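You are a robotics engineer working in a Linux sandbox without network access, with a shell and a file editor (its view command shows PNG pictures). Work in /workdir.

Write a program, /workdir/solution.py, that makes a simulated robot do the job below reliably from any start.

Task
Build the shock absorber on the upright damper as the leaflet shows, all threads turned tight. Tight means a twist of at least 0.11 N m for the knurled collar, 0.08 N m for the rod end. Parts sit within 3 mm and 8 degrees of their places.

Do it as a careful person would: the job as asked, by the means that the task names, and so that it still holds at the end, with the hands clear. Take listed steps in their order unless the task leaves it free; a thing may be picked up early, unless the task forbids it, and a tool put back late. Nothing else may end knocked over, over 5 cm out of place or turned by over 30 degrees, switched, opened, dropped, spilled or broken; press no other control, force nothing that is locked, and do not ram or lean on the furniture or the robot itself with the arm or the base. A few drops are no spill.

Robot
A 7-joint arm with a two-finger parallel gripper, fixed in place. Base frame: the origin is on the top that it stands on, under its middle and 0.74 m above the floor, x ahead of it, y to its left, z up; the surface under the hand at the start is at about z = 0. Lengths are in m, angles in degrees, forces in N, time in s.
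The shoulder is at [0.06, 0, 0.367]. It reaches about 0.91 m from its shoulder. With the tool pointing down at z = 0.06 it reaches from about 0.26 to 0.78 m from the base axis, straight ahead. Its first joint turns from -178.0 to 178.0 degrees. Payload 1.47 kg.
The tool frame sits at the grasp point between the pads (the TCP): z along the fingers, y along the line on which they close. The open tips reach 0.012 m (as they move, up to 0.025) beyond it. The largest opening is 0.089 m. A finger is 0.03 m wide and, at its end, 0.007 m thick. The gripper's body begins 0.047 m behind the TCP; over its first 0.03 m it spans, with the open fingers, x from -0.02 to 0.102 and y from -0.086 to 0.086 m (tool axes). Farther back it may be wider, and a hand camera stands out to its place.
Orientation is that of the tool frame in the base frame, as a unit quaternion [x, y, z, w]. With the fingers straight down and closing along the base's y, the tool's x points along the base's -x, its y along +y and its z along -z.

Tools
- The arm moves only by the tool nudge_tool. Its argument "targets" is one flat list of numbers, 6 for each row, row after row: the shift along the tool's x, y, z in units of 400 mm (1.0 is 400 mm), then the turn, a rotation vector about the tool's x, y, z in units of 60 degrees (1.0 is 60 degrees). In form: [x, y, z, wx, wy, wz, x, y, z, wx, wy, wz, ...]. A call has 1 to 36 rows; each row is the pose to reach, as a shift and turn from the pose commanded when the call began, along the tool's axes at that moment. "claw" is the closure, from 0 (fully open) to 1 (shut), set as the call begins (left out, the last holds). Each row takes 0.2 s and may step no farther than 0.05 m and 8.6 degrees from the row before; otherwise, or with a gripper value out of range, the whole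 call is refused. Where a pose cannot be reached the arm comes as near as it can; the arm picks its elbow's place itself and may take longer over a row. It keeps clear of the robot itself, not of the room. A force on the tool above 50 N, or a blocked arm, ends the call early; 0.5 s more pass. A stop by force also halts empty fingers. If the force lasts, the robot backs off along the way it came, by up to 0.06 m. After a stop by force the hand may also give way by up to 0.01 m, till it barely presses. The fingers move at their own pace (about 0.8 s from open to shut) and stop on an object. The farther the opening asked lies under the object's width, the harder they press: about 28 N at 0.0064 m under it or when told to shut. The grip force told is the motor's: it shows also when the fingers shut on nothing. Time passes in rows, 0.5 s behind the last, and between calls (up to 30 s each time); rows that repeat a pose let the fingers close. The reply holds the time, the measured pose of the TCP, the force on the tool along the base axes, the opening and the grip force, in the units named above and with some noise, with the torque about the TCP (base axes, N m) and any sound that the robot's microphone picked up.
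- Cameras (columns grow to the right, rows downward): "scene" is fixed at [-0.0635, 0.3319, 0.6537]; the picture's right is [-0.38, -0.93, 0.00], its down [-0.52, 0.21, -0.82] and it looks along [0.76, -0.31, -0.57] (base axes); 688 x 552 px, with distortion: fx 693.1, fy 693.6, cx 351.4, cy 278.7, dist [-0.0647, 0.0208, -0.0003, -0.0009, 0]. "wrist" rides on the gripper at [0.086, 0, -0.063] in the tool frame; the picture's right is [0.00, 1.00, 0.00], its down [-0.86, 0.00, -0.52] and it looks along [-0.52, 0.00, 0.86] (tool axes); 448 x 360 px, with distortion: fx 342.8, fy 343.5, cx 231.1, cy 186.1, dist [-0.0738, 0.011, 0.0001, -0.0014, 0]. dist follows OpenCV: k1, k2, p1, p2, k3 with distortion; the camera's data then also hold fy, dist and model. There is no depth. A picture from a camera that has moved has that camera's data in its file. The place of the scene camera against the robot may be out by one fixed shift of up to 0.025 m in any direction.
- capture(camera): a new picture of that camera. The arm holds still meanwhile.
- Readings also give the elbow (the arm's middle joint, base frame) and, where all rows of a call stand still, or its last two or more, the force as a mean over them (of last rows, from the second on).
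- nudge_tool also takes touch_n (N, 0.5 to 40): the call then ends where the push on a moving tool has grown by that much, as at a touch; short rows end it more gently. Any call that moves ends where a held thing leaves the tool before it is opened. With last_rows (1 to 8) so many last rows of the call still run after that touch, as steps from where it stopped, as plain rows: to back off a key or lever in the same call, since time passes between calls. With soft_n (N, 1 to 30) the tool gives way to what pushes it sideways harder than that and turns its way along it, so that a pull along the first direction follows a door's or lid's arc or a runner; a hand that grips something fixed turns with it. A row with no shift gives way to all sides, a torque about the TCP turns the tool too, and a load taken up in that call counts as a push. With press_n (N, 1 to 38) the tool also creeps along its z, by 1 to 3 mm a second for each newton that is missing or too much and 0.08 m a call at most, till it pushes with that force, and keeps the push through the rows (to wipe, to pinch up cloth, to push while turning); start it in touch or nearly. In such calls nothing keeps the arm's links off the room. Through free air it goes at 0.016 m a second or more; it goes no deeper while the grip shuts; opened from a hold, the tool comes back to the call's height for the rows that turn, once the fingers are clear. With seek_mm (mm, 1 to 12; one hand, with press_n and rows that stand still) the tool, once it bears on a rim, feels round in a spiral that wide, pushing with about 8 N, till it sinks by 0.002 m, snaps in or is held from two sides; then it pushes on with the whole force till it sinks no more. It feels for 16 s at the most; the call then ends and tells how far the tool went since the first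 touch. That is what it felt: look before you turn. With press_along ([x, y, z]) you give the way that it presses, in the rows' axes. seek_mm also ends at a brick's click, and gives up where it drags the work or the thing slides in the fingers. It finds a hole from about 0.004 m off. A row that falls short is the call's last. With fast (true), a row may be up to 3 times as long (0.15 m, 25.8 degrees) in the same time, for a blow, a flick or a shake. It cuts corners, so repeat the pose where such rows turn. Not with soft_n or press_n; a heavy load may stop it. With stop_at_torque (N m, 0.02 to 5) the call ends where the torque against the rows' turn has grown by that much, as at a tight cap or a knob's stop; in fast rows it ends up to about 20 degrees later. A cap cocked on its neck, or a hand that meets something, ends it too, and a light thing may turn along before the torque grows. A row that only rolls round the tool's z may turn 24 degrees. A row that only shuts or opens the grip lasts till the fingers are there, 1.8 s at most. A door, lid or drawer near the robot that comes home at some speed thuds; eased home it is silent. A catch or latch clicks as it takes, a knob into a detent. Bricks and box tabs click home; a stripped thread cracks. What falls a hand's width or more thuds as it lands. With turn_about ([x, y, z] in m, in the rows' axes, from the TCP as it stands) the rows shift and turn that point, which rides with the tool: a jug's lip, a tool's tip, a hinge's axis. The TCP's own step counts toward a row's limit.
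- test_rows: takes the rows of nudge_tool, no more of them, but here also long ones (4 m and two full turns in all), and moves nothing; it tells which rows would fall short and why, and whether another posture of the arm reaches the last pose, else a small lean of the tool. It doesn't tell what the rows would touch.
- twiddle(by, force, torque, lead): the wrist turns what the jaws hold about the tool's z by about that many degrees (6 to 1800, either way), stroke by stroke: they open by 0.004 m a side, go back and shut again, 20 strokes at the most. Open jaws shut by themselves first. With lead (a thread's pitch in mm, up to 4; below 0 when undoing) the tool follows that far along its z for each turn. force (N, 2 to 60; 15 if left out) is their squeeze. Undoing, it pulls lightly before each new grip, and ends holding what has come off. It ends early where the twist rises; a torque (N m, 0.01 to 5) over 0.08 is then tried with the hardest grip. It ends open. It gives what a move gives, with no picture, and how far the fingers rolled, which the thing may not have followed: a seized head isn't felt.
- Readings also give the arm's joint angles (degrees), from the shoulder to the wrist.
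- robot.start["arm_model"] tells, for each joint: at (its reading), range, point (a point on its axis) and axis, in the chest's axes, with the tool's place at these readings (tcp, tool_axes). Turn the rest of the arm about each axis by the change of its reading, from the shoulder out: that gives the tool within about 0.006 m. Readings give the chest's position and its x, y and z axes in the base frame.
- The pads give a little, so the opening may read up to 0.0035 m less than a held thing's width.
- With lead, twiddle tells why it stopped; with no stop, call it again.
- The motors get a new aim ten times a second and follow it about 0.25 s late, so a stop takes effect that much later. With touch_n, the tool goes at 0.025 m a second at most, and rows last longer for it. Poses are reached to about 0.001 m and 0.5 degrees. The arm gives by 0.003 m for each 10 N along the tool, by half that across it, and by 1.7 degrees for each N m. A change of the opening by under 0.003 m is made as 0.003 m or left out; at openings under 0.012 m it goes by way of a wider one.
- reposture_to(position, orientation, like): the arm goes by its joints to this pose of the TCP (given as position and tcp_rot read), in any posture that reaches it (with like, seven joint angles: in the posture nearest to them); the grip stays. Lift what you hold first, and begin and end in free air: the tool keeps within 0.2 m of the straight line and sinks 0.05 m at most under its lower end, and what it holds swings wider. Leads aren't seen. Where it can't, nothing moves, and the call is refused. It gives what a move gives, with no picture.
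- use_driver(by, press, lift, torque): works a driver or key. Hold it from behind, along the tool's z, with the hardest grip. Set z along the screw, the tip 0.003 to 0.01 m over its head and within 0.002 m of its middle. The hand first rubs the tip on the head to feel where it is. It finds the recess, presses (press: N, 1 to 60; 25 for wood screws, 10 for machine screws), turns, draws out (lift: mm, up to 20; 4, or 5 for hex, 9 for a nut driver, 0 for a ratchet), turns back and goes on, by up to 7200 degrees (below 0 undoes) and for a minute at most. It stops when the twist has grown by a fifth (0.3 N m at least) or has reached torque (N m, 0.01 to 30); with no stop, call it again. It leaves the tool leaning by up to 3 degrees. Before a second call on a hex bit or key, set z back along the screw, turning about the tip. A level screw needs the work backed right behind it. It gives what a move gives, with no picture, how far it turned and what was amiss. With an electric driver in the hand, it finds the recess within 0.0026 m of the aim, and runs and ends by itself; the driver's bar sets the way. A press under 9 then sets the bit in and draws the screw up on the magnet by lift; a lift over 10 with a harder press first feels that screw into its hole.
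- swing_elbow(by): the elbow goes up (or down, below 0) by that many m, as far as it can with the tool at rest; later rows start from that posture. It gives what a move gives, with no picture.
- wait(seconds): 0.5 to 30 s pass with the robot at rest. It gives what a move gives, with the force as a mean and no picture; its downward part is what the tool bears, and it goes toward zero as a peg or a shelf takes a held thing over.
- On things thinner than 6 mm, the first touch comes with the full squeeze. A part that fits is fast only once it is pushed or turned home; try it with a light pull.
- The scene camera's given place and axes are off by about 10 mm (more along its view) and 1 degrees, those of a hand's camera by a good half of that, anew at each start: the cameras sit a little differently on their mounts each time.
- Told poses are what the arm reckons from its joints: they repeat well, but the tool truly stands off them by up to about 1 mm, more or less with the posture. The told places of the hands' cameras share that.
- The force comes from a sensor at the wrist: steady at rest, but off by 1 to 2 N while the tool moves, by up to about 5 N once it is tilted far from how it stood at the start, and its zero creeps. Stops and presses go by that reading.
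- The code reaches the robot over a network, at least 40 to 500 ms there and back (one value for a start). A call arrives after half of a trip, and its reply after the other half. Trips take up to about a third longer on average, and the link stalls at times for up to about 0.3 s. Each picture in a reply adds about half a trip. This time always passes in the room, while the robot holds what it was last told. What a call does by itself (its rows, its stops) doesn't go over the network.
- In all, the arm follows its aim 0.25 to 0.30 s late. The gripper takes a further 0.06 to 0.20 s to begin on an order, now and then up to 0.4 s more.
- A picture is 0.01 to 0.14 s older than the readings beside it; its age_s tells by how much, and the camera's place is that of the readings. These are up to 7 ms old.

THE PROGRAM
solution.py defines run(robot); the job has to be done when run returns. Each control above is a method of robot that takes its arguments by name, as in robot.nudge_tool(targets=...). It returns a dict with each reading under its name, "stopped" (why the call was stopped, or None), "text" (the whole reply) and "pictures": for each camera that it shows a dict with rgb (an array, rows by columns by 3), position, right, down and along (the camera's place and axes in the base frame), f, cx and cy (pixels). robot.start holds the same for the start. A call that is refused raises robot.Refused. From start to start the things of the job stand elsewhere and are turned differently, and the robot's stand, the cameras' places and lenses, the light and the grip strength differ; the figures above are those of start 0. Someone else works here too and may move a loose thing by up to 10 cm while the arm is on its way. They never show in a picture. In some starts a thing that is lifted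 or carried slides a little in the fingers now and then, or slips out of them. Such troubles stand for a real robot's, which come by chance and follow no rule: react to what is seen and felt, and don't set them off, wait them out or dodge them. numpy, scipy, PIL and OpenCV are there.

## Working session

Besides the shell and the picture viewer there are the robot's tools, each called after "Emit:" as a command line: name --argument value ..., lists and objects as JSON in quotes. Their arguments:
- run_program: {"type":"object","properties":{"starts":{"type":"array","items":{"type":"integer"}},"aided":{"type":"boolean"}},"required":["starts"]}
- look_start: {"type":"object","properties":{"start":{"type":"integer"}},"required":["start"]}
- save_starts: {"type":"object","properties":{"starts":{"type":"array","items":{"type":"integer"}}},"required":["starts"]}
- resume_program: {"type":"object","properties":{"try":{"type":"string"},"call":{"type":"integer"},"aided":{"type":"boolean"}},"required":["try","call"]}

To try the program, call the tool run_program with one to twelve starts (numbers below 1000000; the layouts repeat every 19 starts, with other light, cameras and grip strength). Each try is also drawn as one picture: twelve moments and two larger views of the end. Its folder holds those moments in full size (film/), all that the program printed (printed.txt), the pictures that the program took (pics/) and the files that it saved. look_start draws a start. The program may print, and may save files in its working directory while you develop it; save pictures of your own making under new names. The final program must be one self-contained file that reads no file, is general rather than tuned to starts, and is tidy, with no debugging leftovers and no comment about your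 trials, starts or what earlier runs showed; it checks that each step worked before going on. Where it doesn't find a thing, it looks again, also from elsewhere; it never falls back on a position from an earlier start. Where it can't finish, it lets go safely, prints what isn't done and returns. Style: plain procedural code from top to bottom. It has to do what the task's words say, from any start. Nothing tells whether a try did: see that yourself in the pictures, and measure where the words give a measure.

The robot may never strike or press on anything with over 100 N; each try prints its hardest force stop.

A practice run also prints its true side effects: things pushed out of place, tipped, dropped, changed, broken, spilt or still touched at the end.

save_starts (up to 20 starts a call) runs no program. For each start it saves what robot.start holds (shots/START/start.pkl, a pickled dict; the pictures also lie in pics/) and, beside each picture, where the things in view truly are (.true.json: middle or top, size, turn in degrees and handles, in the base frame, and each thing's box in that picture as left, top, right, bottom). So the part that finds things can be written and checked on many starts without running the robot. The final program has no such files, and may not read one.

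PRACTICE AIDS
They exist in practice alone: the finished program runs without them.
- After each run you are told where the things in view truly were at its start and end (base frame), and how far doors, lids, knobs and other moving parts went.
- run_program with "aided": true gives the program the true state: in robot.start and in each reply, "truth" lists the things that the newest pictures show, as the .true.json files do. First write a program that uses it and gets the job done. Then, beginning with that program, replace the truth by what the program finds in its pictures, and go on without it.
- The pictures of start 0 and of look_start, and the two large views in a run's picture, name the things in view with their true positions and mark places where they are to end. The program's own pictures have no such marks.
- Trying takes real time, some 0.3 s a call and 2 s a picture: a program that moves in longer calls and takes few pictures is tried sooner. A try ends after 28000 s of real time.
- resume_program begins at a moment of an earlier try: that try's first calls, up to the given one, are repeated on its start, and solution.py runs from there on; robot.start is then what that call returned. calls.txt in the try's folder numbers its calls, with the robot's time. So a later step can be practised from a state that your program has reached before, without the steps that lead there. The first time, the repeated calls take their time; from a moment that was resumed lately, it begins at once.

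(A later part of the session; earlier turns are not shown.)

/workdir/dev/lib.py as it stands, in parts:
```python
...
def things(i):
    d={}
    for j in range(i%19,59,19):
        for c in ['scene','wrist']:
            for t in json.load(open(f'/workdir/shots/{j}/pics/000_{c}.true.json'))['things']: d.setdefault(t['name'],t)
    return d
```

```bash
cd /workdir && ls -la . src dev runs w | head -120 && cat src/a_head.py src/c_cam.py
```

```text
.:
total 48
drwxr-xr-x  9 agent agent 4096 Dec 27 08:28 .
drwxr-xr-x 22 root  root  4096 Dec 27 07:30 ..
drwxr-xr-x  2 agent agent 4096 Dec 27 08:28 dev
drwxr-xr-x  2 agent agent 4096 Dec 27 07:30 pics
drwxr-xr-x 16 agent agent 4096 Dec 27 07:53 runs
drwxr-xr-x 61 agent agent 4096 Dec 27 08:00 shots
-rw-r--r--  1 agent agent 7250 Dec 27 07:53 solution.py
drwxr-xr-x  2 agent agent 4096 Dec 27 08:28 src
drwxr-xr-x  3 agent agent 4096 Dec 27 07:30 start0
drwxr-xr-x  2 agent agent 4096 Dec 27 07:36 w

dev:
total 80
drwxr-xr-x 2 agent agent 4096 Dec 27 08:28 .
drwxr-xr-x 9 agent agent 4096 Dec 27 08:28 ..
-rw-r--r-- 1 agent agent 2149 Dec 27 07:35 base.py
-rw-r--r-- 1 agent agent  480 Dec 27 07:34 e1.py
-rw-r--r-- 1 agent agent  795 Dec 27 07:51 e10.py
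-rw-r--r-- 1 agent agent  653 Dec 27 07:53 e11.py
-rw-r--r-- 1 agent agent  656 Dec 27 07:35 e2.py
-rw-r--r-- 1 agent agent 1075 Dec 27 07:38 e3.py
-rw-r--r-- 1 agent agent 1048 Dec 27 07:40 e4.py
-rw-r--r-- 1 agent agent  670 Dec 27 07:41 e5.py
-rw-r--r-- 1 agent agent  687 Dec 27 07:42 e6.py
-rw-r--r-- 1 agent agent 1323 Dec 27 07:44 e7.py
-rw-r--r-- 1 agent agent  538 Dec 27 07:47 e8.py
-rw-r--r-- 1 agent agent 1652 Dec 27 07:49 e9.py
-rw-r--r-- 1 agent agent 1883 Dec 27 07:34 kin.py
-rw-r--r-- 1 agent agent  405 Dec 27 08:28 lib.py
-rw-r--r-- 1 agent agent  550 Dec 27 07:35 mont.py
-rw-r--r-- 1 agent agent 2565 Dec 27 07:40 mov.py
-rw-r--r-- 1 agent agent  899 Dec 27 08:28 t.py
-rw-r--r-- 1 agent agent 1054 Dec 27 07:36 vis0.py

runs:
total 64
drwxr-xr-x 16 agent agent 4096 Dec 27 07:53 .
drwxr-xr-x  9 agent agent 4096 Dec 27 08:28 ..
drwxr-xr-x  3 agent agent 4096 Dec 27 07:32 002_start7
drwxr-xr-x  4 agent agent 4096 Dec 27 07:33 003_start0
drwxr-xr-x  4 agent agent 4096 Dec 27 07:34 004_start0
drwxr-xr-x  4 agent agent 4096 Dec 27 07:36 005_start0
drwxr-xr-x  4 agent agent 4096 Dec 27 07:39 006_start0
drwxr-xr-x  4 agent agent 4096 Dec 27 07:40 007_start0
drwxr-xr-x  4 agent agent 4096 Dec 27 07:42 008_start0
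drwxr-xr-x  4 agent agent 4096 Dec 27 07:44 009_start0
drwxr-xr-x  4 agent agent 4096 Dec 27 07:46 010_start0
drwxr-xr-x  4 agent agent 4096 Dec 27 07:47 011_start17
drwxr-xr-x  4 agent agent 4096 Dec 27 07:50 012_start0
drwxr-xr-x  4 agent agent 4096 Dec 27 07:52 013_start0
drwxr-xr-x  4 agent agent 4096 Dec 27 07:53 014_start0
drwxr-xr-x  4 agent agent 4096 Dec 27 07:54 015_start0

src:
total 20
drwxr-xr-x 2 agent agent 4096 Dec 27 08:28 .
drwxr-xr-x 9 agent agent 4096 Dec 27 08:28 ..
-rw-r--r-- 1 agent agent 2752 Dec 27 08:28 a_head.py
-rw-r--r-- 1 agent agent 5481 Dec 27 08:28 c_cam.py

w:
total 12292
drwxr-xr-x 2 agent agent    4096 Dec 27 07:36 .
drwxr-xr-x 9 agent agent    4096 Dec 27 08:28 ..
-rw-r--r-- 1 agent agent 2557535 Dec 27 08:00 a.png
-rw-r--r-- 1 agent agent     244 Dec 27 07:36 cal0.pkl
-rw-r--r-- 1 agent agent 2076281 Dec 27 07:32 sc0.png
-rw-r--r-- 1 agent agent 2156991 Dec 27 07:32 sc1.png
-rw-r--r-- 1 agent agent 1938895 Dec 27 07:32 sc2.png
-rw-r--r-- 1 agent agent 2126565 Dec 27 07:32 sc3.png
-rw-r--r-- 1 agent agent 1705807 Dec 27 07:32 sc4.png
"""Builds the shock absorber on the upright damper, in the order that the leaflet shows."""
import cv2
import numpy as np
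from scipy.optimize import least_squares
from scipy.spatial.transform import Rotation

# The parts, in the leaflet's order (m). rings: the outline as (height, radius) from the part's
# lower end; width: what the jaws close on; tips: how high the fingertips hold it; seat: the height
# of its lower end in the finished stack; mouth: the height at which it meets a close fit.
PARTS = {
    'knurled collar': dict(colour='blue', rings=[(0, .017), (.009, .017)],
                           width=.034, tips=.0015, seat=.038, mouth=.080),
    'short spring': dict(colour='yellow', rings=[(0, .013), (.022, .013)],
                         width=.026, tips=.012, seat=.041, mouth=.080),
    'spring divider': dict(colour='white', rings=[(0, .016), (.009, .016)],
                           width=.032, tips=.0015, seat=.060, mouth=.080),
    'bump stop': dict(colour='orange', rings=[(0, .0075), (.013, .0075)],
                      width=.015, tips=.003, seat=.083, mouth=.132),
    'long spring': dict(colour='green', rings=[(0, .013), (.048, .013)],
                        width=.026, tips=.030, seat=.066, mouth=.080),
    'spring cup': dict(colour='red', rings=[(0, .010), (.004, .015), (.012, .015)],
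                       width=.030, tips=.003, seat=.110, mouth=.132),
    'rod end': dict(colour='black', rings=[(0, .006), (.008, .006)],
                    width=.0105, tips=.013, seat=.1275, mouth=.132),
}
EYE_HEIGHT, EYE_RADIUS, EYE_THICKNESS = .0205, .0095, .0105    # the rod end's flat eye
ROD_TIP = .132
PLATE = np.array([.045, .032, .006])                           # half length, half width, top
SCREWS = np.array([[x, y, .007] for x in (-.0365, .0365) for y in (-.0235, .0235)])
LEAFLET_WIDTH, LEAFLET_HEIGHT, LEAFLET_SLOPE = .42, .265, 55.0
UP = np.array([0.0, 0.0, 1.0])

S = {}    # what is known in this run: readings, aim, camera mount, damper, parts


def heading(angle):
    return np.array([np.cos(np.radians(angle)), np.sin(np.radians(angle)), 0.0])


def bearing(vector):
    return np.degrees(np.arctan2(vector[1], vector[0]))


def wrap(angle):
    return (angle + 180) % 360 - 180


def turn(axis, angle):
    return Rotation.from_rotvec(np.asarray(axis, float) * angle, degrees=True).as_matrix()


def turn_between(first, second):
    """Rotation vector in degrees from one orientation to another, in the first one's axes."""
    return Rotation.from_matrix(first.T @ second).as_rotvec(degrees=True)


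def hand(yaw, lean=0.0):
    """Fingers down with the camera towards yaw; a positive lean lowers the camera's side."""
    return turn(UP, yaw) @ np.diag([1.0, -1.0, -1.0]) @ turn([0, 1, 0], -lean)


# ---------------------------------------------------------------- pictures

def view_of(picture):
    rgb = cv2.GaussianBlur(picture['rgb'].astype(np.float32), (0, 0), 0.6) + 6
    return dict(rgb=rgb, origin=np.array(picture['position'], float), fix=np.zeros(6),
                axes=np.array([picture['right'], picture['down'], picture['along']], float).T,
                matrix=np.array([[picture['f'], 0, picture['cx']],
                                 [0, picture.get('fy', picture['f']), picture['cy']], [0, 0, 1]]),
                dist=np.array(picture.get('dist', np.zeros(5)), float))


def camera_pose(view):
    fix = view['fix']
    return (view['origin'] + view['axes'] @ fix[:3],
            view['axes'] @ Rotation.from_rotvec(fix[3:]).as_matrix())


def project(view, points):
    origin, axes = camera_pose(view)
    local = (np.asarray(points) - origin) @ axes
    depth = np.maximum(local[..., 2], 1e-3)
    x, y = np.clip(local[..., 0] / depth, -1.5, 1.5), np.clip(local[..., 1] / depth, -1.5, 1.5)
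    k1, k2, p1, p2, k3 = view['dist']
    r2 = x * x + y * y
    gain = 1 + r2 * (k1 + r2 * (k2 + r2 * k3))
    u = x * gain + 2 * p1 * x * y + p2 * (r2 + 2 * x * x)
    v = y * gain + p1 * (r2 + 2 * y * y) + 2 * p2 * x * y
    m = view['matrix']
    return np.stack([m[0, 0] * u + m[0, 2], m[1, 1] * v + m[1, 2]], -1)


def on_level(view, pixel, height):
    """Where the ray through a pixel meets the given height."""
    origin, axes = camera_pose(view)
    x, y = cv2.undistortPoints(np.array([[pixel]], float), view['matrix'], view['dist'])[0, 0]
    ray = axes @ [x, y, 1.0]
    return origin + ray * (height - origin[2]) / min(ray[2], -1e-3)


def sample(view, image, points):
    """The image at a grid of points in the room; zero where they are out of the picture."""
    pixels = project(view, points).astype(np.float32)
    return cv2.remap(image, pixels[..., 0], pixels[..., 1], cv2.INTER_LINEAR)


def ring(radius, count=48):
    angles = np.arange(count) * 2 * np.pi / count
    return radius * np.stack([np.cos(angles), np.sin(angles), 0 * angles], -1)


def tints(rgb):
    """Logarithms of red over green, blue over green, and brightness."""
    logs = np.log(np.maximum(rgb, 1))
    return logs[..., 0] - logs[..., 1], logs[..., 2] - logs[..., 1], logs.mean(-1)


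def spot_damper(view):
    """Rough place of the damper: a blue cap on a dark green plate on the bare table."""
    red, blue, _ = tints(view['rgb'])
    count, _, stats, middles = cv2.connectedComponentsWithStats((blue - red > 0.7).astype(np.uint8))
    best, best_score = None, 0.12
    for k in range(1, count):
        place = on_level(view, middles[k], 0.026) * [1, 1, 0]
        distance = np.linalg.norm(place - view['origin'])
        size = np.sqrt(stats[k, cv2.CC_STAT_AREA]) * distance / view['matrix'][0, 0]
        if not (0.005 < size < 0.05 and 0.2 < np.linalg.norm(place) < 0.85):
            continue
        bands = []
        for radii in ((0.022, 0.026, 0.030), (0.065, 0.075, 0.085)):
            seen = sample(view, view['rgb'], np.array([ring(r) + place + 0.005 * UP for r in radii]))
            seen = seen[seen.min(-1) > 5]
            if len(seen) > 70:
                bands.append([np.median(t) for t in tints(seen)])
        if len(bands) == 2:
            plate, table = bands
            score = table[0] - plate[0]
            if table[0] - table[1] > 0.05 and table[2] - plate[2] < 0.95 and plate[1] < 0.25 and score > best_score:
                best, best_score = place, score
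    return best


def spot_screws(view, place, yaws):
    """The plate's middle, its heading and the pixels of its screw heads (None where hidden)."""
    step, half = 0.0005, 160
    x, y = np.meshgrid(*2 * [np.arange(-half, half + 1) * step])
    grid = np.stack([place[0] + x, place[1] + y, 0 * x + SCREWS[0, 2]], -1)
    flat = np.log(np.maximum(sample(view, np.ascontiguousarray(view['rgb'][..., 0]), grid), 6))
    disc = cv2.getStructuringElement(cv2.MORPH_ELLIPSE, (23, 23))
    heads = cv2.morphologyEx(cv2.GaussianBlur(flat, (0, 0), 1), cv2.MORPH_TOPHAT, disc)
    heads = np.minimum(heads, 0.6)
    spots = cv2.GaussianBlur(heads, (0, 0), 3) - cv2.GaussianBlur(heads, (0, 0), 9)
    reach, best = 55, (-1, None, None)
    for yaw in yaws:
        offsets = np.rint(SCREWS @ turn(UP, yaw).T / step).astype(int)[:, :2] + half - reach
        total = sum(spots[j:j + 2 * reach + 1, i:i + 2 * reach + 1] for i, j in offsets)
        _, score, _, corner = cv2.minMaxLoc(total)
        if score > best[0]:
            best = (score, yaw, offsets + corner)
    score, yaw, cells = best
    pixels = []
    for i, j in cells:
        patch = flat[j - 13:j + 14, i - 13:i + 14]
        rim = np.concatenate([patch[0], patch[-1], patch[:, 0], patch[:, -1]])
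        _, labels = cv2.connectedComponents((patch > np.median(rim) + 0.4).astype(np.uint8))
        inner = [k for k in np.unique(labels[8:19, 8:19]) if k]
        head = np.isin(labels, inner).astype(np.uint8)
        pixels.append(None)
        if head.any() and not (head[[0, -1]].any() or head[:, [0, -1]].any()):
            moments = cv2.moments(cv2.convexHull(cv2.findNonZero(head)))
            if 80 < moments['m00'] < 330:
                middle = np.array([moments['m10'], moments['m01'], 0]) / moments['m00']
                pixels[-1] = project(view, grid[j - 13, i - 13] + middle * step)
    middle = np.mean([grid[j, i] for i, j in cells], 0) * [1, 1, 0]
    return middle, yaw, pixels
```

```bash
cd /workdir && cat dev/base.py dev/kin.py dev/mov.py dev/lib.py dev/mont.py dev/vis0.py
```

```text
import pickle
import numpy as np
import cv2
from scipy.spatial.transform import Rotation as Rot

S = {}
CAM_P = np.array([0.086, 0, -0.063])
CAM_R = np.array([[0, 1, 0], [-0.8555, 0, -0.5178], [-0.5178, 0, 0.8555]]).T
LOG = []

def note(r):
    S['r'] = r
    S['p'] = np.array(r['position'], float)
    S['R'] = Rot.from_quat(r['tcp_rot']).as_matrix()
    return r

def down(yaw):
    c, s = np.cos(np.radians(yaw)), np.sin(np.radians(yaw))
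    return np.array([[c, s, 0], [s, -c, 0], [0, 0, -1.0]])

def rows_to(p0, R0, p, R, step=0.04, ang=8.0):
    d = R0.T @ (p - p0)
    w = Rot.from_matrix(R0.T @ R).as_rotvec(degrees=True)
    n = int(max(1, np.ceil(np.linalg.norm(d) / step), np.ceil(np.linalg.norm(w) / ang)))
    return [list(d * k / n / 0.4) + list(w * k / n / 60) for k in range(1, n + 1)]

def go(p, R=None, step=0.04, ang=8.0, hold=0, **kw):
    R = S['R'] if R is None else R
    p = np.array(p, float)
    while True:
        rows = rows_to(S['p'], S['R'], p, R, step, ang)
        last = len(rows) + hold <= 36
        rows = (rows + [rows[-1]] * hold)[:36]
        r = note(S['robot'].nudge_tool(targets=[float(v) for row in rows for v in row], **kw))
        if last or r['stopped']:
            break
    print('go', np.round(p, 4), '->', r['position'], 'F', r['ft_force'], 'T', r['torque'], 'w', r['grip_width'], r['grasp_force'], 'j', r['joint angles'], r['stopped'], 't', r['time'])
    return r

def snap(name, cam='wrist'):
    r = S['robot'].capture(camera=cam)
    pic = r['pictures'][cam]
    pickle.dump(dict(r), open(name + '.pkl', 'wb'))
    cv2.imwrite(name + '.png', pic['rgb'][:, :, ::-1])
    return pic

def cam_pose(target, az, pitch, dist):
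    """camera stands at azimuth az from the target, looks down by pitch"""
    a, e = np.radians(az), np.radians(pitch)
    back = np.array([np.cos(a) * np.cos(e), np.sin(a) * np.cos(e), np.sin(e)])
    along = -back
    right = np.cross(along, [0, 0, 1.0]); right /= np.linalg.norm(right)
    dn = np.cross(along, right)
    R = np.array([-right, -dn, along]).T @ CAM_R.T
    R = Rot.from_matrix(R).as_matrix()
    return np.array(target) + back * dist - R @ CAM_P, R

def fk(q):
    m = S['model']
    R, t = np.eye(3), np.zeros(3)
    pts, axes = [], []
    for a, c, d in zip(np.array(m['axis']), np.array(m['point']), np.radians(np.array(q) - m['at'])):
        pts.append(R @ c + t); axes.append(R @ a)
        Q = Rot.from_rotvec(a / np.linalg.norm(a) * d).as_matrix()
        t = t + R @ (c - Q @ c)
        R = R @ Q
    o = S['chest']
    return R @ m['tcp'] + t + o, R @ np.array(m['tool_axes']).T, np.array(pts) + o, np.array(axes)

def ik(p, R, q0=None):
    az = np.degrees(np.arctan2(p[1], p[0]))
    if q0 is None:
        w = p - R[:, 2] * 0.2
        az = np.degrees(np.arctan2(w[1], w[0] - 0.06))
        yaw = np.degrees(np.arctan2(R[0, 1], -R[1, 1]))
        q0 = [az, 10, 0, 90, 0, 80, (az - yaw + 180) % 360 - 180]
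    q = np.array(q0, float)
    for it in range(100):
        p1, R1, pts, axes = fk(q)
        e = np.r_[p - p1, 0.3 * Rot.from_matrix(R @ R1.T).as_rotvec()]
        J = np.vstack([np.cross(axes, p1 - pts).T, 0.3 * axes.T])
        Ji = J.T @ np.linalg.inv(J @ J.T + 1e-5 * np.eye(6))
        null = np.zeros(7); null[2] = -0.3 * np.radians(q[2])
        dq = Ji @ e + (np.eye(7) - Ji @ J) @ null
        q += np.degrees(dq) * min(1, 0.3 / (np.abs(dq).max() + 1e-9))
        if np.abs(dq).max() < 1e-4:
            break
    return q, np.linalg.norm(e)

def repost(p, R):
    p = np.array(p, float)
    q, e = ik(p, R)
    r = note(S['robot'].reposture_to(position=[float(v) for v in p], orientation=[float(v) for v in Rot.from_matrix(R).as_quat()], like=[float(v) for v in q]))
    print('repost', np.round(q), '->', r['position'], r['joint angles'], r['stopped'], r['time'])

def begin(robot):
    S['robot'] = robot
    note(robot.start)
    S['model'] = robot.start.get('arm_model') or pickle.load(open('/workdir/shots/0/start.pkl','rb'))['arm_model']
    S['chest'] = np.array(robot.start['chest position'])

def cgo(p, R=None, step=0.04, ang=8.0, hold=0, quiet=False, **kw):
    """move with tracked command"""
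    R = S['cR'] if R is None else R
    p = np.array(p, float)
    while True:
        rows = rows_to(S['cp'], S['cR'], p, R, step, ang)
        last = len(rows) + hold <= 36
        rows = (rows + [rows[-1]] * hold)[:36]
        r = note(S['robot'].nudge_tool(targets=[float(v) for row in rows for v in row], **kw))
        e = np.array(rows[-1])
        S['cp'] = S['cp'] + S['cR'] @ e[:3] * 0.4
        S['cR'] = S['cR'] @ Rot.from_rotvec(e[3:] * 60, degrees=True).as_matrix()
        if r['stopped']:
            S['cp'], S['cR'] = S['p'].copy(), S['R'].copy()
        if last or r['stopped']:
            break
    if not quiet:
        print('go', np.round(p, 4), 'err', np.round((S['p'] - p) * 1000, 1), np.round(Rot.from_matrix(S['R'] @ R.T).as_rotvec(degrees=True), 2), 'F', r['ft_force'], 'T', r['torque'], 'w', r['grip_width'], r['grasp_force'], r['stopped'], 't', r['time'])
    return r

def crep(p, R):
    repost(p, R)
    S['cp'], S['cR'] = np.array(p, float), R

def claw(w):
    return float(np.clip(1 - w / 0.089, 0, 1))

def truth(name):
    r = S['robot'].capture(camera='scene')
    t = r['truth']
    t = t['things'] if isinstance(t, dict) else t
    for x in t:
        if x['name'] == name:
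            print('   truth', name, x['centre'], x['yaw'], x['tilt'], x['foot_top_z'])
            return x

def lean(yaw, tilt):
    return down(yaw) @ Rot.from_euler('y', -tilt, degrees=True).as_matrix()

def grip(w, n=3):
    return cgo(S['cp'], claw=claw(w), hold=n - 1)

def turn(pivot, deg, dz=0.0, rate=8.0, **kw):
    n = int(np.ceil(abs(deg) / rate))
    ax = S['cR'].T @ [0, 0, 1.0]
    rows = [list(ax * dz * k / n / 0.4) + list(ax * deg * k / n / 60) for k in range(1, n + 1)]
    r = note(S['robot'].nudge_tool(targets=[float(v) for row in rows for v in row], turn_about=[float(v) for v in S['cR'].T @ (pivot - S['cp'])], **kw))
    if r['stopped']:
        S['cp'], S['cR'] = S['p'].copy(), S['R'].copy()
    else:
        Q = Rot.from_euler('z', deg, degrees=True).as_matrix()
        S['cp'] = pivot + Q @ (S['cp'] - pivot) + [0, 0, dz]
        S['cR'] = Q @ S['cR']
    tz = r['torque'][2] + np.cross(S['p'] - pivot, r['ft_force'])[2]
    print('turn', deg, 'yaw %.1f' % np.degrees(np.arctan2(S['R'][1, 0], S['R'][0, 0])), 'err', np.round((S['p'] - S['cp']) * 1000, 1), 'z', r['position'][2], 'F', r['ft_force'], 'T', r['torque'], 'tz %.3f' % tz, 'w', r['grip_width'], r['stopped'], 't', r['time'], r.get('sound'))
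    return r
import glob,pickle,json,sys,os
for f in sorted(glob.glob('/workdir/src/*.py')): exec(compile(open(f).read(),f,'exec'))
np.set_printoptions(precision=4,suppress=True,linewidth=170)
def things(i):
    d={}
    for j in range(i%19,59,19):
        for c in ['scene','wrist']:
            for t in json.load(open(f'/workdir/shots/{j}/pics/000_{c}.true.json'))['things']: d.setdefault(t['name'],t)
    return d
import sys,cv2,numpy as np,os
# usage: mont.py out cols scale files...
out,cols,sc=sys.argv[1],int(sys.argv[2]),float(sys.argv[3])
ims=[]
for f in sys.argv[4:]:
    im=cv2.imread(f)
    im=cv2.resize(im,None,fx=sc,fy=sc,interpolation=cv2.INTER_CUBIC if sc>=1 else cv2.INTER_AREA)
    if ims: im=cv2.resize(im,ims[0].shape[1::-1])
    cv2.putText(im,os.path.basename(f)[:-4],(3,14),0,0.5,(0,255,255),1)
    ims.append(im)
while len(ims)%cols: ims.append(ims[0]*0)
cv2.imwrite(out,np.vstack([np.hstack(ims[i:i+cols]) for i in range(0,len(ims),cols)]))
exec(open('dev/base.py').read()); exec(open('dev/kin.py').read())
from scipy.optimize import least_squares
np.set_printoptions(precision=4,suppress=True,linewidth=150)
def load(f):
    r=pickle.load(open(f,'rb')); pic=dict(r['pictures']['wrist'])
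    pic['r']=r
    pic['Rc']=np.array([pic['right'],pic['down'],pic['along']]).T
    pic['K']=np.array([[pic['f'],0,pic['cx']],[0,pic['fy'],pic['cy']],[0,0,1]])
    return pic
def proj(pic,P,cal=np.zeros(6)):
    Rc=pic['Rc']@Rot.from_rotvec(cal[3:6]).as_matrix(); o=pic['position']+pic['Rc']@cal[:3]
    X=(np.atleast_2d(P)-o)@Rc
    return cv2.projectPoints(X,np.zeros(3),np.zeros(3),pic['K'],np.array(pic['dist'],float))[0][:,0]
def blob(im,u,v,r=8):
    g=im.astype(float)[:,:,0]
    for it in range(3):
        u0,v0=int(round(u)),int(round(v))
        p=g[v0-r:v0+r+1,u0-r:u0+r+1]
        bg=np.percentile(p,30); 
        m=(p>bg+0.3*(p.max()-bg)).astype(np.uint8)
        h=cv2.convexHull(cv2.findNonZero(m)); M=cv2.moments(h)
        u,v=u0-r+M['m10']/M['m00'],v0-r+M['m01']/M['m00']
    return u,v
```

View /workdir/start0/pics/000_scene.png

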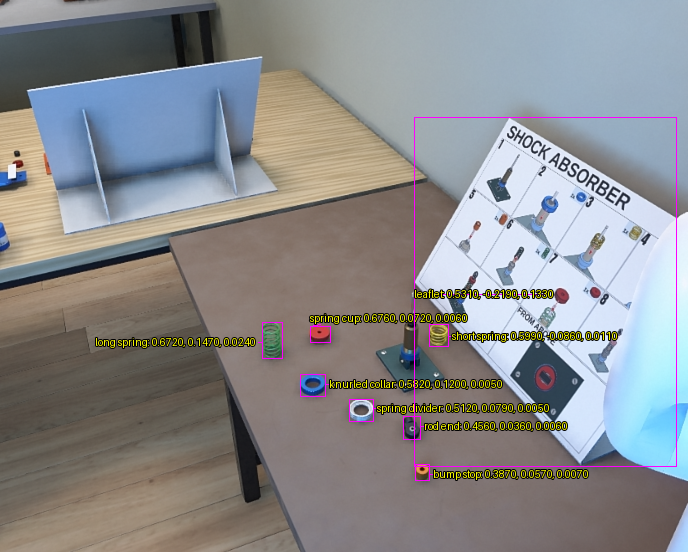

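```bash
cd /workdir && python dev/mont.py w/a.png 5 0.5 $(for i in $(seq 0 18); do cp shots/$i/pics/000_scene.png w/s$i.png; echo w/s$i.png; done) && ls runs/005_start0 runs/006_start0 runs/010_start0 runs/011_start17 runs/012_start0; python - <<'E'
exec(open('dev/lib.py').read())
for i in range(19):
    t=things(i)
    print(i,' | '.join('%s %s %s'%(n.split()[0][:3]+n.split()[-1][:3],np.round(np.array(v['centre'][:2])*1000).astype(int),int(v['yaw']) if n in('leaflet','rod end') else '') for n,v in sorted(t.items()) if n in PARTS or n=='leaflet'))
print(set(n for i in range(19) for n in things(i)))
print(things(0)['rod end'], things(0)['leaflet'])
E
```

```text
runs/005_start0:
a0.pkl
a0.png
a1.pkl
a1.png
a2.pkl
a2.png
b0.pkl
b0.png
b1.pkl
b1.png
b2.pkl
b2.png
b3.pkl
b3.png
b4.pkl
b4.png
b5.pkl
b5.png
b6.pkl
b6.png
calls.txt
film
film.png
pics
printed.txt
solution.py

runs/006_start0:
bump.pkl
bump.png
calls.txt
col.pkl
col.png
cup.pkl
cup.png
div.pkl
div.png
f00.pkl
f00.png
f15.pkl
f15.png
f26.pkl
f26.png
f34.pkl
f34.png
f45.pkl
f45.png
f60.pkl
f60.png
f89.pkl
f89.png
film
film.png
lsp.pkl
lsp.png
pics
printed.txt
rod.pkl
rod.png
solution.py

runs/010_start0:
bump_stop0.pkl
bump_stop0.png
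bump_stop1.pkl
bump_stop1.png
bump_stop2.pkl
bump_stop2.png
calls.txt
film
film.png
long_spring0.pkl
long_spring0.png
long_spring1.pkl
long_spring1.png
long_spring2.pkl
long_spring2.png
pics
printed.txt
short_spring0.pkl
short_spring0.png
short_spring1.pkl
short_spring1.png
short_spring2.pkl
short_spring2.png
side.pkl
side.png
solution.py
spring_cup0.pkl
spring_cup0.png
spring_cup1.pkl
spring_cup1.png
spring_cup2.pkl
spring_cup2.png
spring_divider0.pkl
spring_divider0.png
spring_divider1.pkl
spring_divider1.png
spring_divider2.pkl
spring_divider2.png
v_collar.pkl
v_collar.png

runs/011_start17:
calls.txt
film
film.png
hand0.pkl
hand0.png
hand1.pkl
hand1.png
hand2.pkl
hand2.png
pics
pose0.pkl
pose1.pkl
pose2.pkl
printed.txt
solution.py

runs/012_start0:
calls.txt
film
film.png
pics
printed.txt
r0.pkl
r0.png
r1.pkl
r1.png
r2.pkl
r2.png
r3.pkl
r3.png
r4.pkl
r4.png
r5.pkl
r5.png
r6.pkl
r6.png
r7.pkl
r7.png
s3.pkl
s3.png
s5.pkl
s5.png
solution.py
0 bumsto [387  57]  | knucol [582 120]  | lealea [ 531 -219] -180 | lonspr [672 147]  | rodend [456  36] -103 | shospr [599 -86]  | sprcup [676  72]  | sprdiv [512  79] 
1 bumsto [418 459]  | knucol [528 557]  | lealea [542 232] -135 | lonspr [323 416]  | rodend [475 483] 24 | shospr [351 485]  | sprcup [289 508]  | sprdiv [335 292] 
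2 bumsto [232 126]  | knucol [297 -68]  | lealea [ 395 -224] -180 | lonspr [309  94]  | rodend [468 -83] 129 | shospr [571  17]  | sprcup [736  20]  | sprdiv [493  70] 
3 bumsto [571 379]  | knucol [384 162]  | lealea [544  86] -135 | lonspr [481 306]  | rodend [296 196] -121 | shospr [413 375]  | sprcup [326 265]  | sprdiv [302  55] 
4 bumsto [ 300 -219]  | knucol [227 -78]  | lealea [ 159 -445] 138 | lonspr [ 350 -197]  | rodend [ 432 -199] -32 | shospr [ 293 -343]  | sprcup [ 202 -159]  | sprdiv [ 137 -196] 
5 bumsto [ 458 -415]  | knucol [ 589 -356]  | lealea [ 227 -402] 135 | lonspr [ 451 -347]  | rodend [464 -90] 122 | shospr [ 514 -245]  | sprcup [ 497 -522]  | sprdiv [ 279 -193] 
6 bumsto [438 362]  | knucol [186 400]  | lealea [499 216] -137 | lonspr [328 453]  | rodend [252 267] -104 | shospr [262 502]  | sprcup [432 538]  | sprdiv [159 201] 
7 bumsto [427 582]  | knucol [385 464]  | lealea [494 247] -140 | lonspr [395 550]  | rodend [455 533] 93 | shospr [318 342]  | sprcup [475 477]  | sprdiv [315 428] 
8 bumsto [ 557 -506]  | knucol [ 533 -294]  | lealea [ 172 -368] 137 | lonspr [ 483 -398]  | rodend [ 401 -164] 22 | shospr [ 285 -197]  | sprcup [ 447 -325]  | sprdiv [ 321 -112] 
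9 bumsto [355 556]  | knucol [513 447]  | lealea [544 227] -135 | lonspr [328 292]  | rodend [443 502] 120 | shospr [537 540]  | sprcup [250 345]  | sprdiv [286 506] 
10 bumsto [402 -27]  | knucol [483  58]  | lealea [ 510 -219] 180 | lonspr [614  30]  | rodend [728  82] 12 | shospr [791 -77]  | sprcup [693 -40]  | sprdiv [419  42] 
11 bumsto [548 157]  | knucol [468 210]  | lealea [ 400 -121] -180 | lonspr [599 164]  | rodend [681  70] -109 | shospr [602 241]  | sprcup [703 194]  | sprdiv [275 173] 
12 bumsto [ 101 -473]  | knucol [  36 -560]  | lealea [-174 -445] 90 | lonspr [ 168 -449]  | rodend [  -5 -212] -82 | shospr [  -4 -360]  | sprcup [  23 -659]  | sprdiv [ 128 -369] 
13 bumsto [418 385]  | knucol [277 261]  | lealea [508 121] -135 | lonspr [224 336]  | rodend [345 421] -107 | shospr [509 407]  | sprcup [481 454]  | sprdiv [316 334] 
14 bumsto [ 294 -168]  | knucol [ 337 -117]  | lealea [ 176 -410] 134 | lonspr [ 376 -241]  | rodend [ 479 -254] -147 | shospr [ 364 -353]  | sprcup [ 298 -329]  | sprdiv [ 214 -226] 
15 bumsto [ 391 -181]  | knucol [ 239 -247]  | lonspr [ 382 -445]  | rodend [ 163 -196] -58 | shospr [ 611 -468]  | sprcup [ 467 -256]  | sprdiv [ 356 -254] 
16 bumsto [608  16]  | knucol [310  67]  | lealea [ 366 -179] 180 | lonspr [392  16]  | rodend [429 161] 176 | shospr [549   7]  | sprcup [616  67]  | sprdiv [440  70] 
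17 bumsto [599 316]  | knucol [272 226]  | lealea [429 107] -130 | lonspr [349 415]  | rodend [563 423] 130 | shospr [431 414]  | sprcup [503 487]  | sprdiv [356 241] 
18 bumsto [ 421 -277]  | knucol [ 330 -430]  | lealea [  86 -473] 135 | lonspr [ 240 -234]  | rodend [ 330 -195] -50 | shospr [ 189 -268]  | sprcup [ 311 -250]  | sprdiv [ 245 -434] 
{'bump stop', 'spring cup', 'spring divider', 'leaflet', 'rod end', 'short spring', 'long spring', 'knurled collar'}
{'name': 'rod end', 'centre': [0.456, 0.036, 0.006], 'size': [0.019, 0.013, 0.03], 'yaw': -103.0, 'tilt': 94, 'foot_top_z': [-0.001, 0.014], 'box': [403, 416, 420, 439]} {'name': 'leaflet', 'centre': [0.531, -0.219, 0.133], 'size': [0.42, 0.193, 0.265], 'yaw': -180.0, 'tilt': 0, 'foot_top_z': [0.0, 0.265], 'box': [414, 117, 676, 466]}
```

View /workdir/w/a.png

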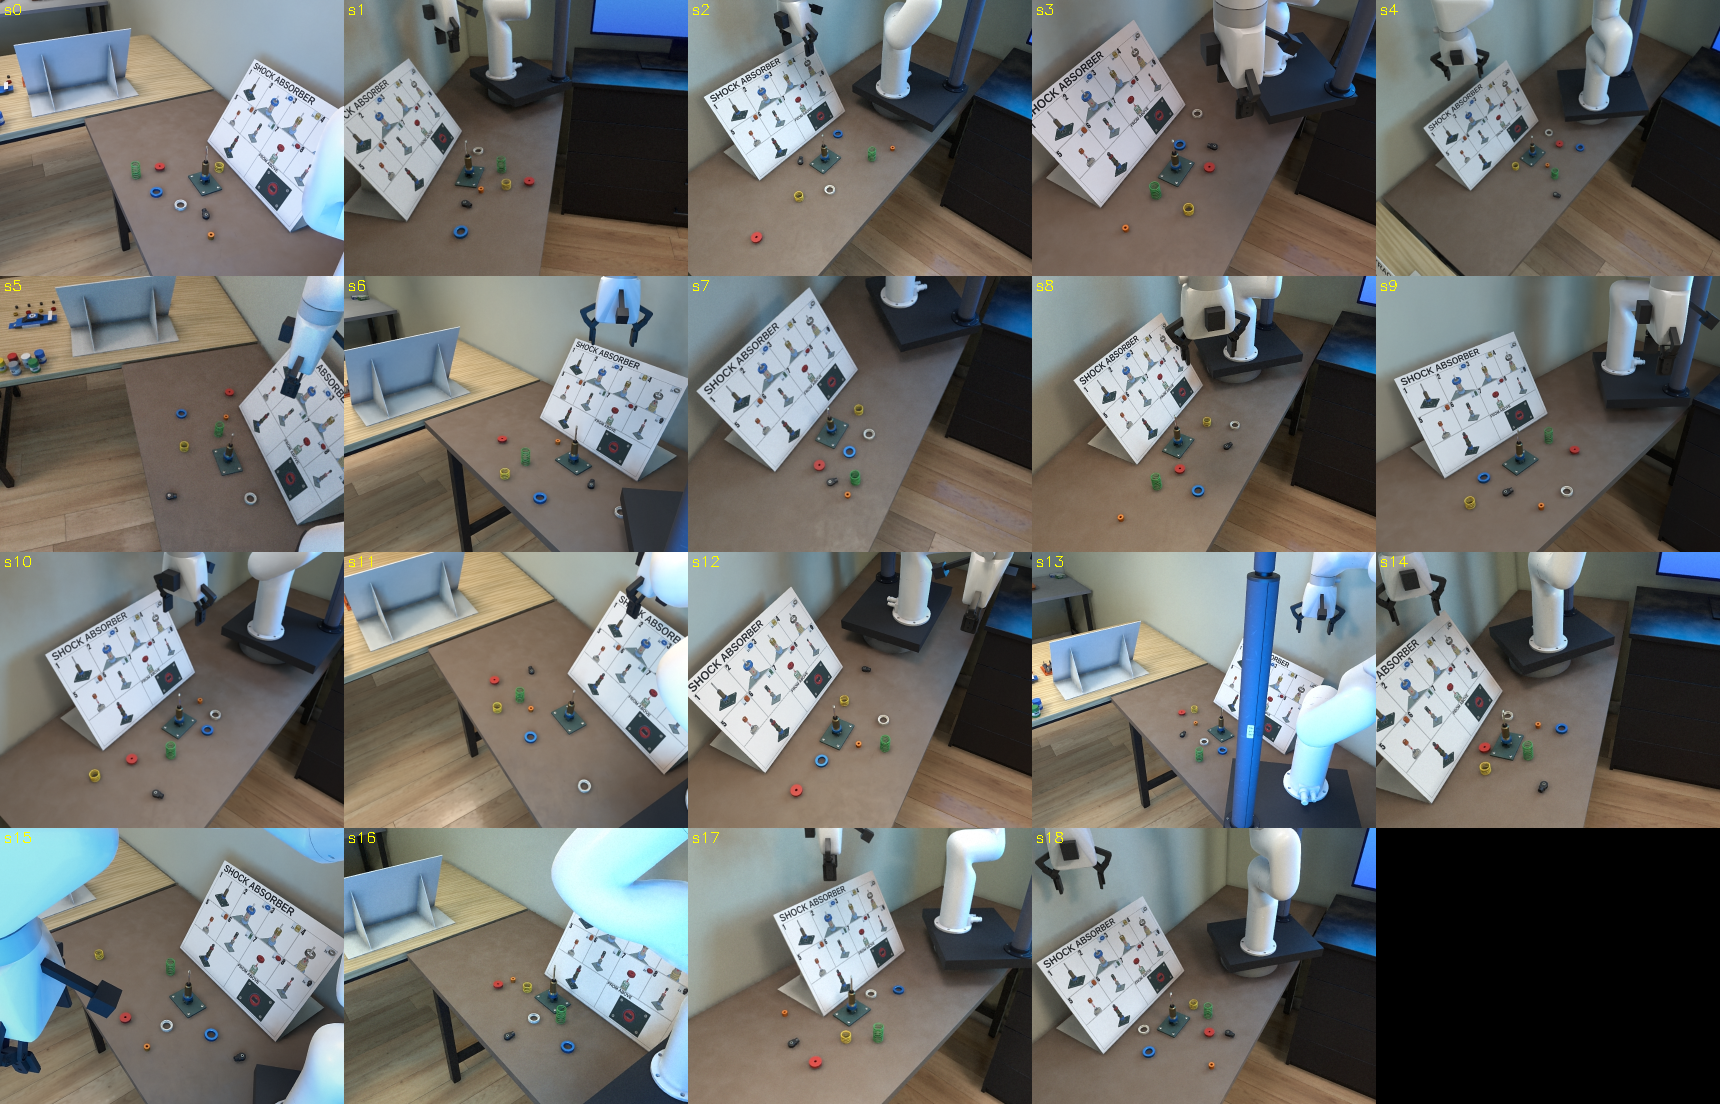

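```bash
cd /workdir && python dev/mont.py w/a.png 4 0.9 runs/005_start0/{a0,a1,b0,b3}.png runs/006_start0/{bump,col,cup,div,lsp,rod}.png runs/010_start0/{short_spring0,short_spring1,spring_divider1,spring_cup1,long_spring2,side}.png; cat dev/e3.py dev/e7.py; cat dev/e9.py
```

```text
def run(robot):
    begin(robot)
    crep([0.50, 0.1, 0.30], down(90))
    cgo([0.47, 0.15, 0.10])
    cgo([0.47, 0.15, 0.10], hold=2)
    for d in [(1, 0, 0), (1, 0, 0), (-1, 0, 0), (-.3, 0, 0), (-.3, 0, 0), (0, .3, 0), (0, .3, 0), (0, -.3, 0), (0, -1, 0), (0, 0, -5), (0, 0, -5), (0, 0, 5), (0, 0, -30)]:
        cgo(S['cp'] + np.array(d) / 1000)
    for w in [0.089, 0.06, 0.045, 0.034, 0.026, 0.015, 0.0]:
        cgo([0.47, 0.15, 0.034], claw=claw(w), hold=2)
        snap('f%02d' % round(w * 1000))
        r = cgo([0.47, 0.15, 0.0], step=0.002, touch_n=3)
        print(r['position'])
    print(r['text'])
    cgo([0.47, 0.15, 0.08], claw=0.3)
    for n, p in [('div', [0.512, 0.079]), ('col', [0.582, 0.12]), ('lsp', [0.672, 0.147]), ('cup', [0.676, 0.072])]:
        cgo(p + [0.09])
        if n != 'lsp':
            cgo(p + [0.05])
        snap(n)
        cgo(p + [0.09])
    cgo([0.6, 0.13, 0.09])
    for n, p in [('rod', [0.456, 0.036]), ('bump', [0.387, 0.057])]:
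        cgo([p[0], 0.13, 0.09])
        cgo(p + [0.05])
        snap(n)
        cgo(p + [0.09])
D = np.array([0.5652, -0.0195, 0])
def run(robot):
    begin(robot)
    S['cp'], S['cR'] = S['p'].copy(), S['R'].copy()
    grip(0.05)
    turn(D, 45)
    cgo(S['cp'] + [0, 0, 0.04])
    cgo(D + [0, 0, 0.10], down(90))
    cgo(D + [0, 0, 0.18], down(90))
    snap('v_collar')
    for name, xy, dia, zg, zr in [('short spring', [0.599, -0.086], 0.026, 0.036, 0.089), ('spring divider', [0.512, 0.079], 0.032, 0.0265, 0.089),
                                  ('bump stop', [0.387, 0.057], 0.015, 0.028, 0.111), ('long spring', [0.672, 0.147], 0.026, 0.058, 0.124), ('spring cup', [0.676, 0.072], 0.030, 0.029, 0.138)]:
        n = name.replace(' ', '_')
        cgo(xy + [0.18], claw=claw(dia + 0.014), quiet=True)
        cgo(xy + [zg + 0.03], quiet=True)
        snap(n + '0')
        cgo(xy + [zg], step=0.01, quiet=True)
        grip(dia - 0.01)
        cgo(xy + [zg + 0.15], quiet=True)
        cgo(D + [0, 0, zg + 0.15], quiet=True)
        cgo(D + [0, 0, zg + 0.138], quiet=True)
        snap(n + '1')
        truth(name)
        cgo(D + [0, 0, zr], step=0.004, touch_n=3)
        truth(name)
        grip(dia + 0.012)
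        cgo(D + [0, 0, 0.19], quiet=True)
        truth(name)
        snap(n + '2')
    p, R = cam_pose(D + [0, 0, 0.1], 90, 10, 0.17)
    cgo(p + [0, 0.02, 0.05], R)
    cgo(p, R)
    snap('side')
D = np.array([0.5652, -0.0195, 0])
def vec(a):
    return np.array([np.cos(np.radians(a)), np.sin(np.radians(a)), 0])
def run(robot):
    begin(robot)
    S['cp'], S['cR'] = S['p'].copy(), S['R'].copy()
    cgo(S['cp'] + [0, 0.05, 0.05])
    cgo([0.5, 0.1, 0.2], down(90))
    c = np.array([0.456, 0.036, 0]) - vec(-13) * 0.002
    crep(c + [0, 0, 0.2], down(167))
    cgo(c + [0, 0, 0.05], claw=claw(0.035))
    snap('r0')
    cgo(c + [0, 0, 0.0265], step=0.01)
    grip(0.008)
    snap('r1')
    W = np.array([0.44, 0.13, 0])
    cgo(c + [0, 0, 0.04])
    cgo(W + [0, 0, 0.04], down(90))
    cgo(W + [0, 0, 0.024], step=0.002, touch_n=2)
    grip(0.035)
    cgo(W + [0, 0, 0.06])
    snap('r2')
    t = truth('rod end')
    c = np.array(t['centre']) * [1, 1, 0]
    sh = t['yaw'] + 90
    cgo(W + [0, 0, 0.12])
    R = lean(sh, -52)
    C1 = np.array([-0.015, 0, 0.025])
    p = c - vec(sh) * 0.0075 + [0, 0, 0.0012] - R @ C1
    crep(p + [0, 0, 0.1], R)
    cgo(p + [0, 0, 0.03])
    snap('r3'); snap('s3', 'scene')
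    cgo(p, step=0.004, touch_n=3)
    grip(0.008)
    snap('r4')
    truth('rod end')
    Q = Rot.from_rotvec(R[:, 1] * -90, degrees=True).as_matrix()
    base = c + vec(sh) * 0.015 + [0, 0, 0.006]
    p2 = c + Q @ (S['cp'] - base)
    print(Q @ R, p2)
    cgo(S['cp'] + [0, 0, 0.04])
    cgo(p2 + [0, 0, 0.04], Q @ R)
    truth('rod end')
    cgo(p2 + [0, 0, 0.006])
    cgo(p2 + [0, 0, -0.003], step=0.001, touch_n=2)
    truth('rod end')
    snap('r5'); snap('s5', 'scene')
    grip(0.035)
    truth('rod end')
    cgo(S['cp'] + [0, 0, 0.04])
    truth('rod end')
    snap('r6')
    cgo(c + [0, 0, 0.08], down(sh))
    snap('r7')
```

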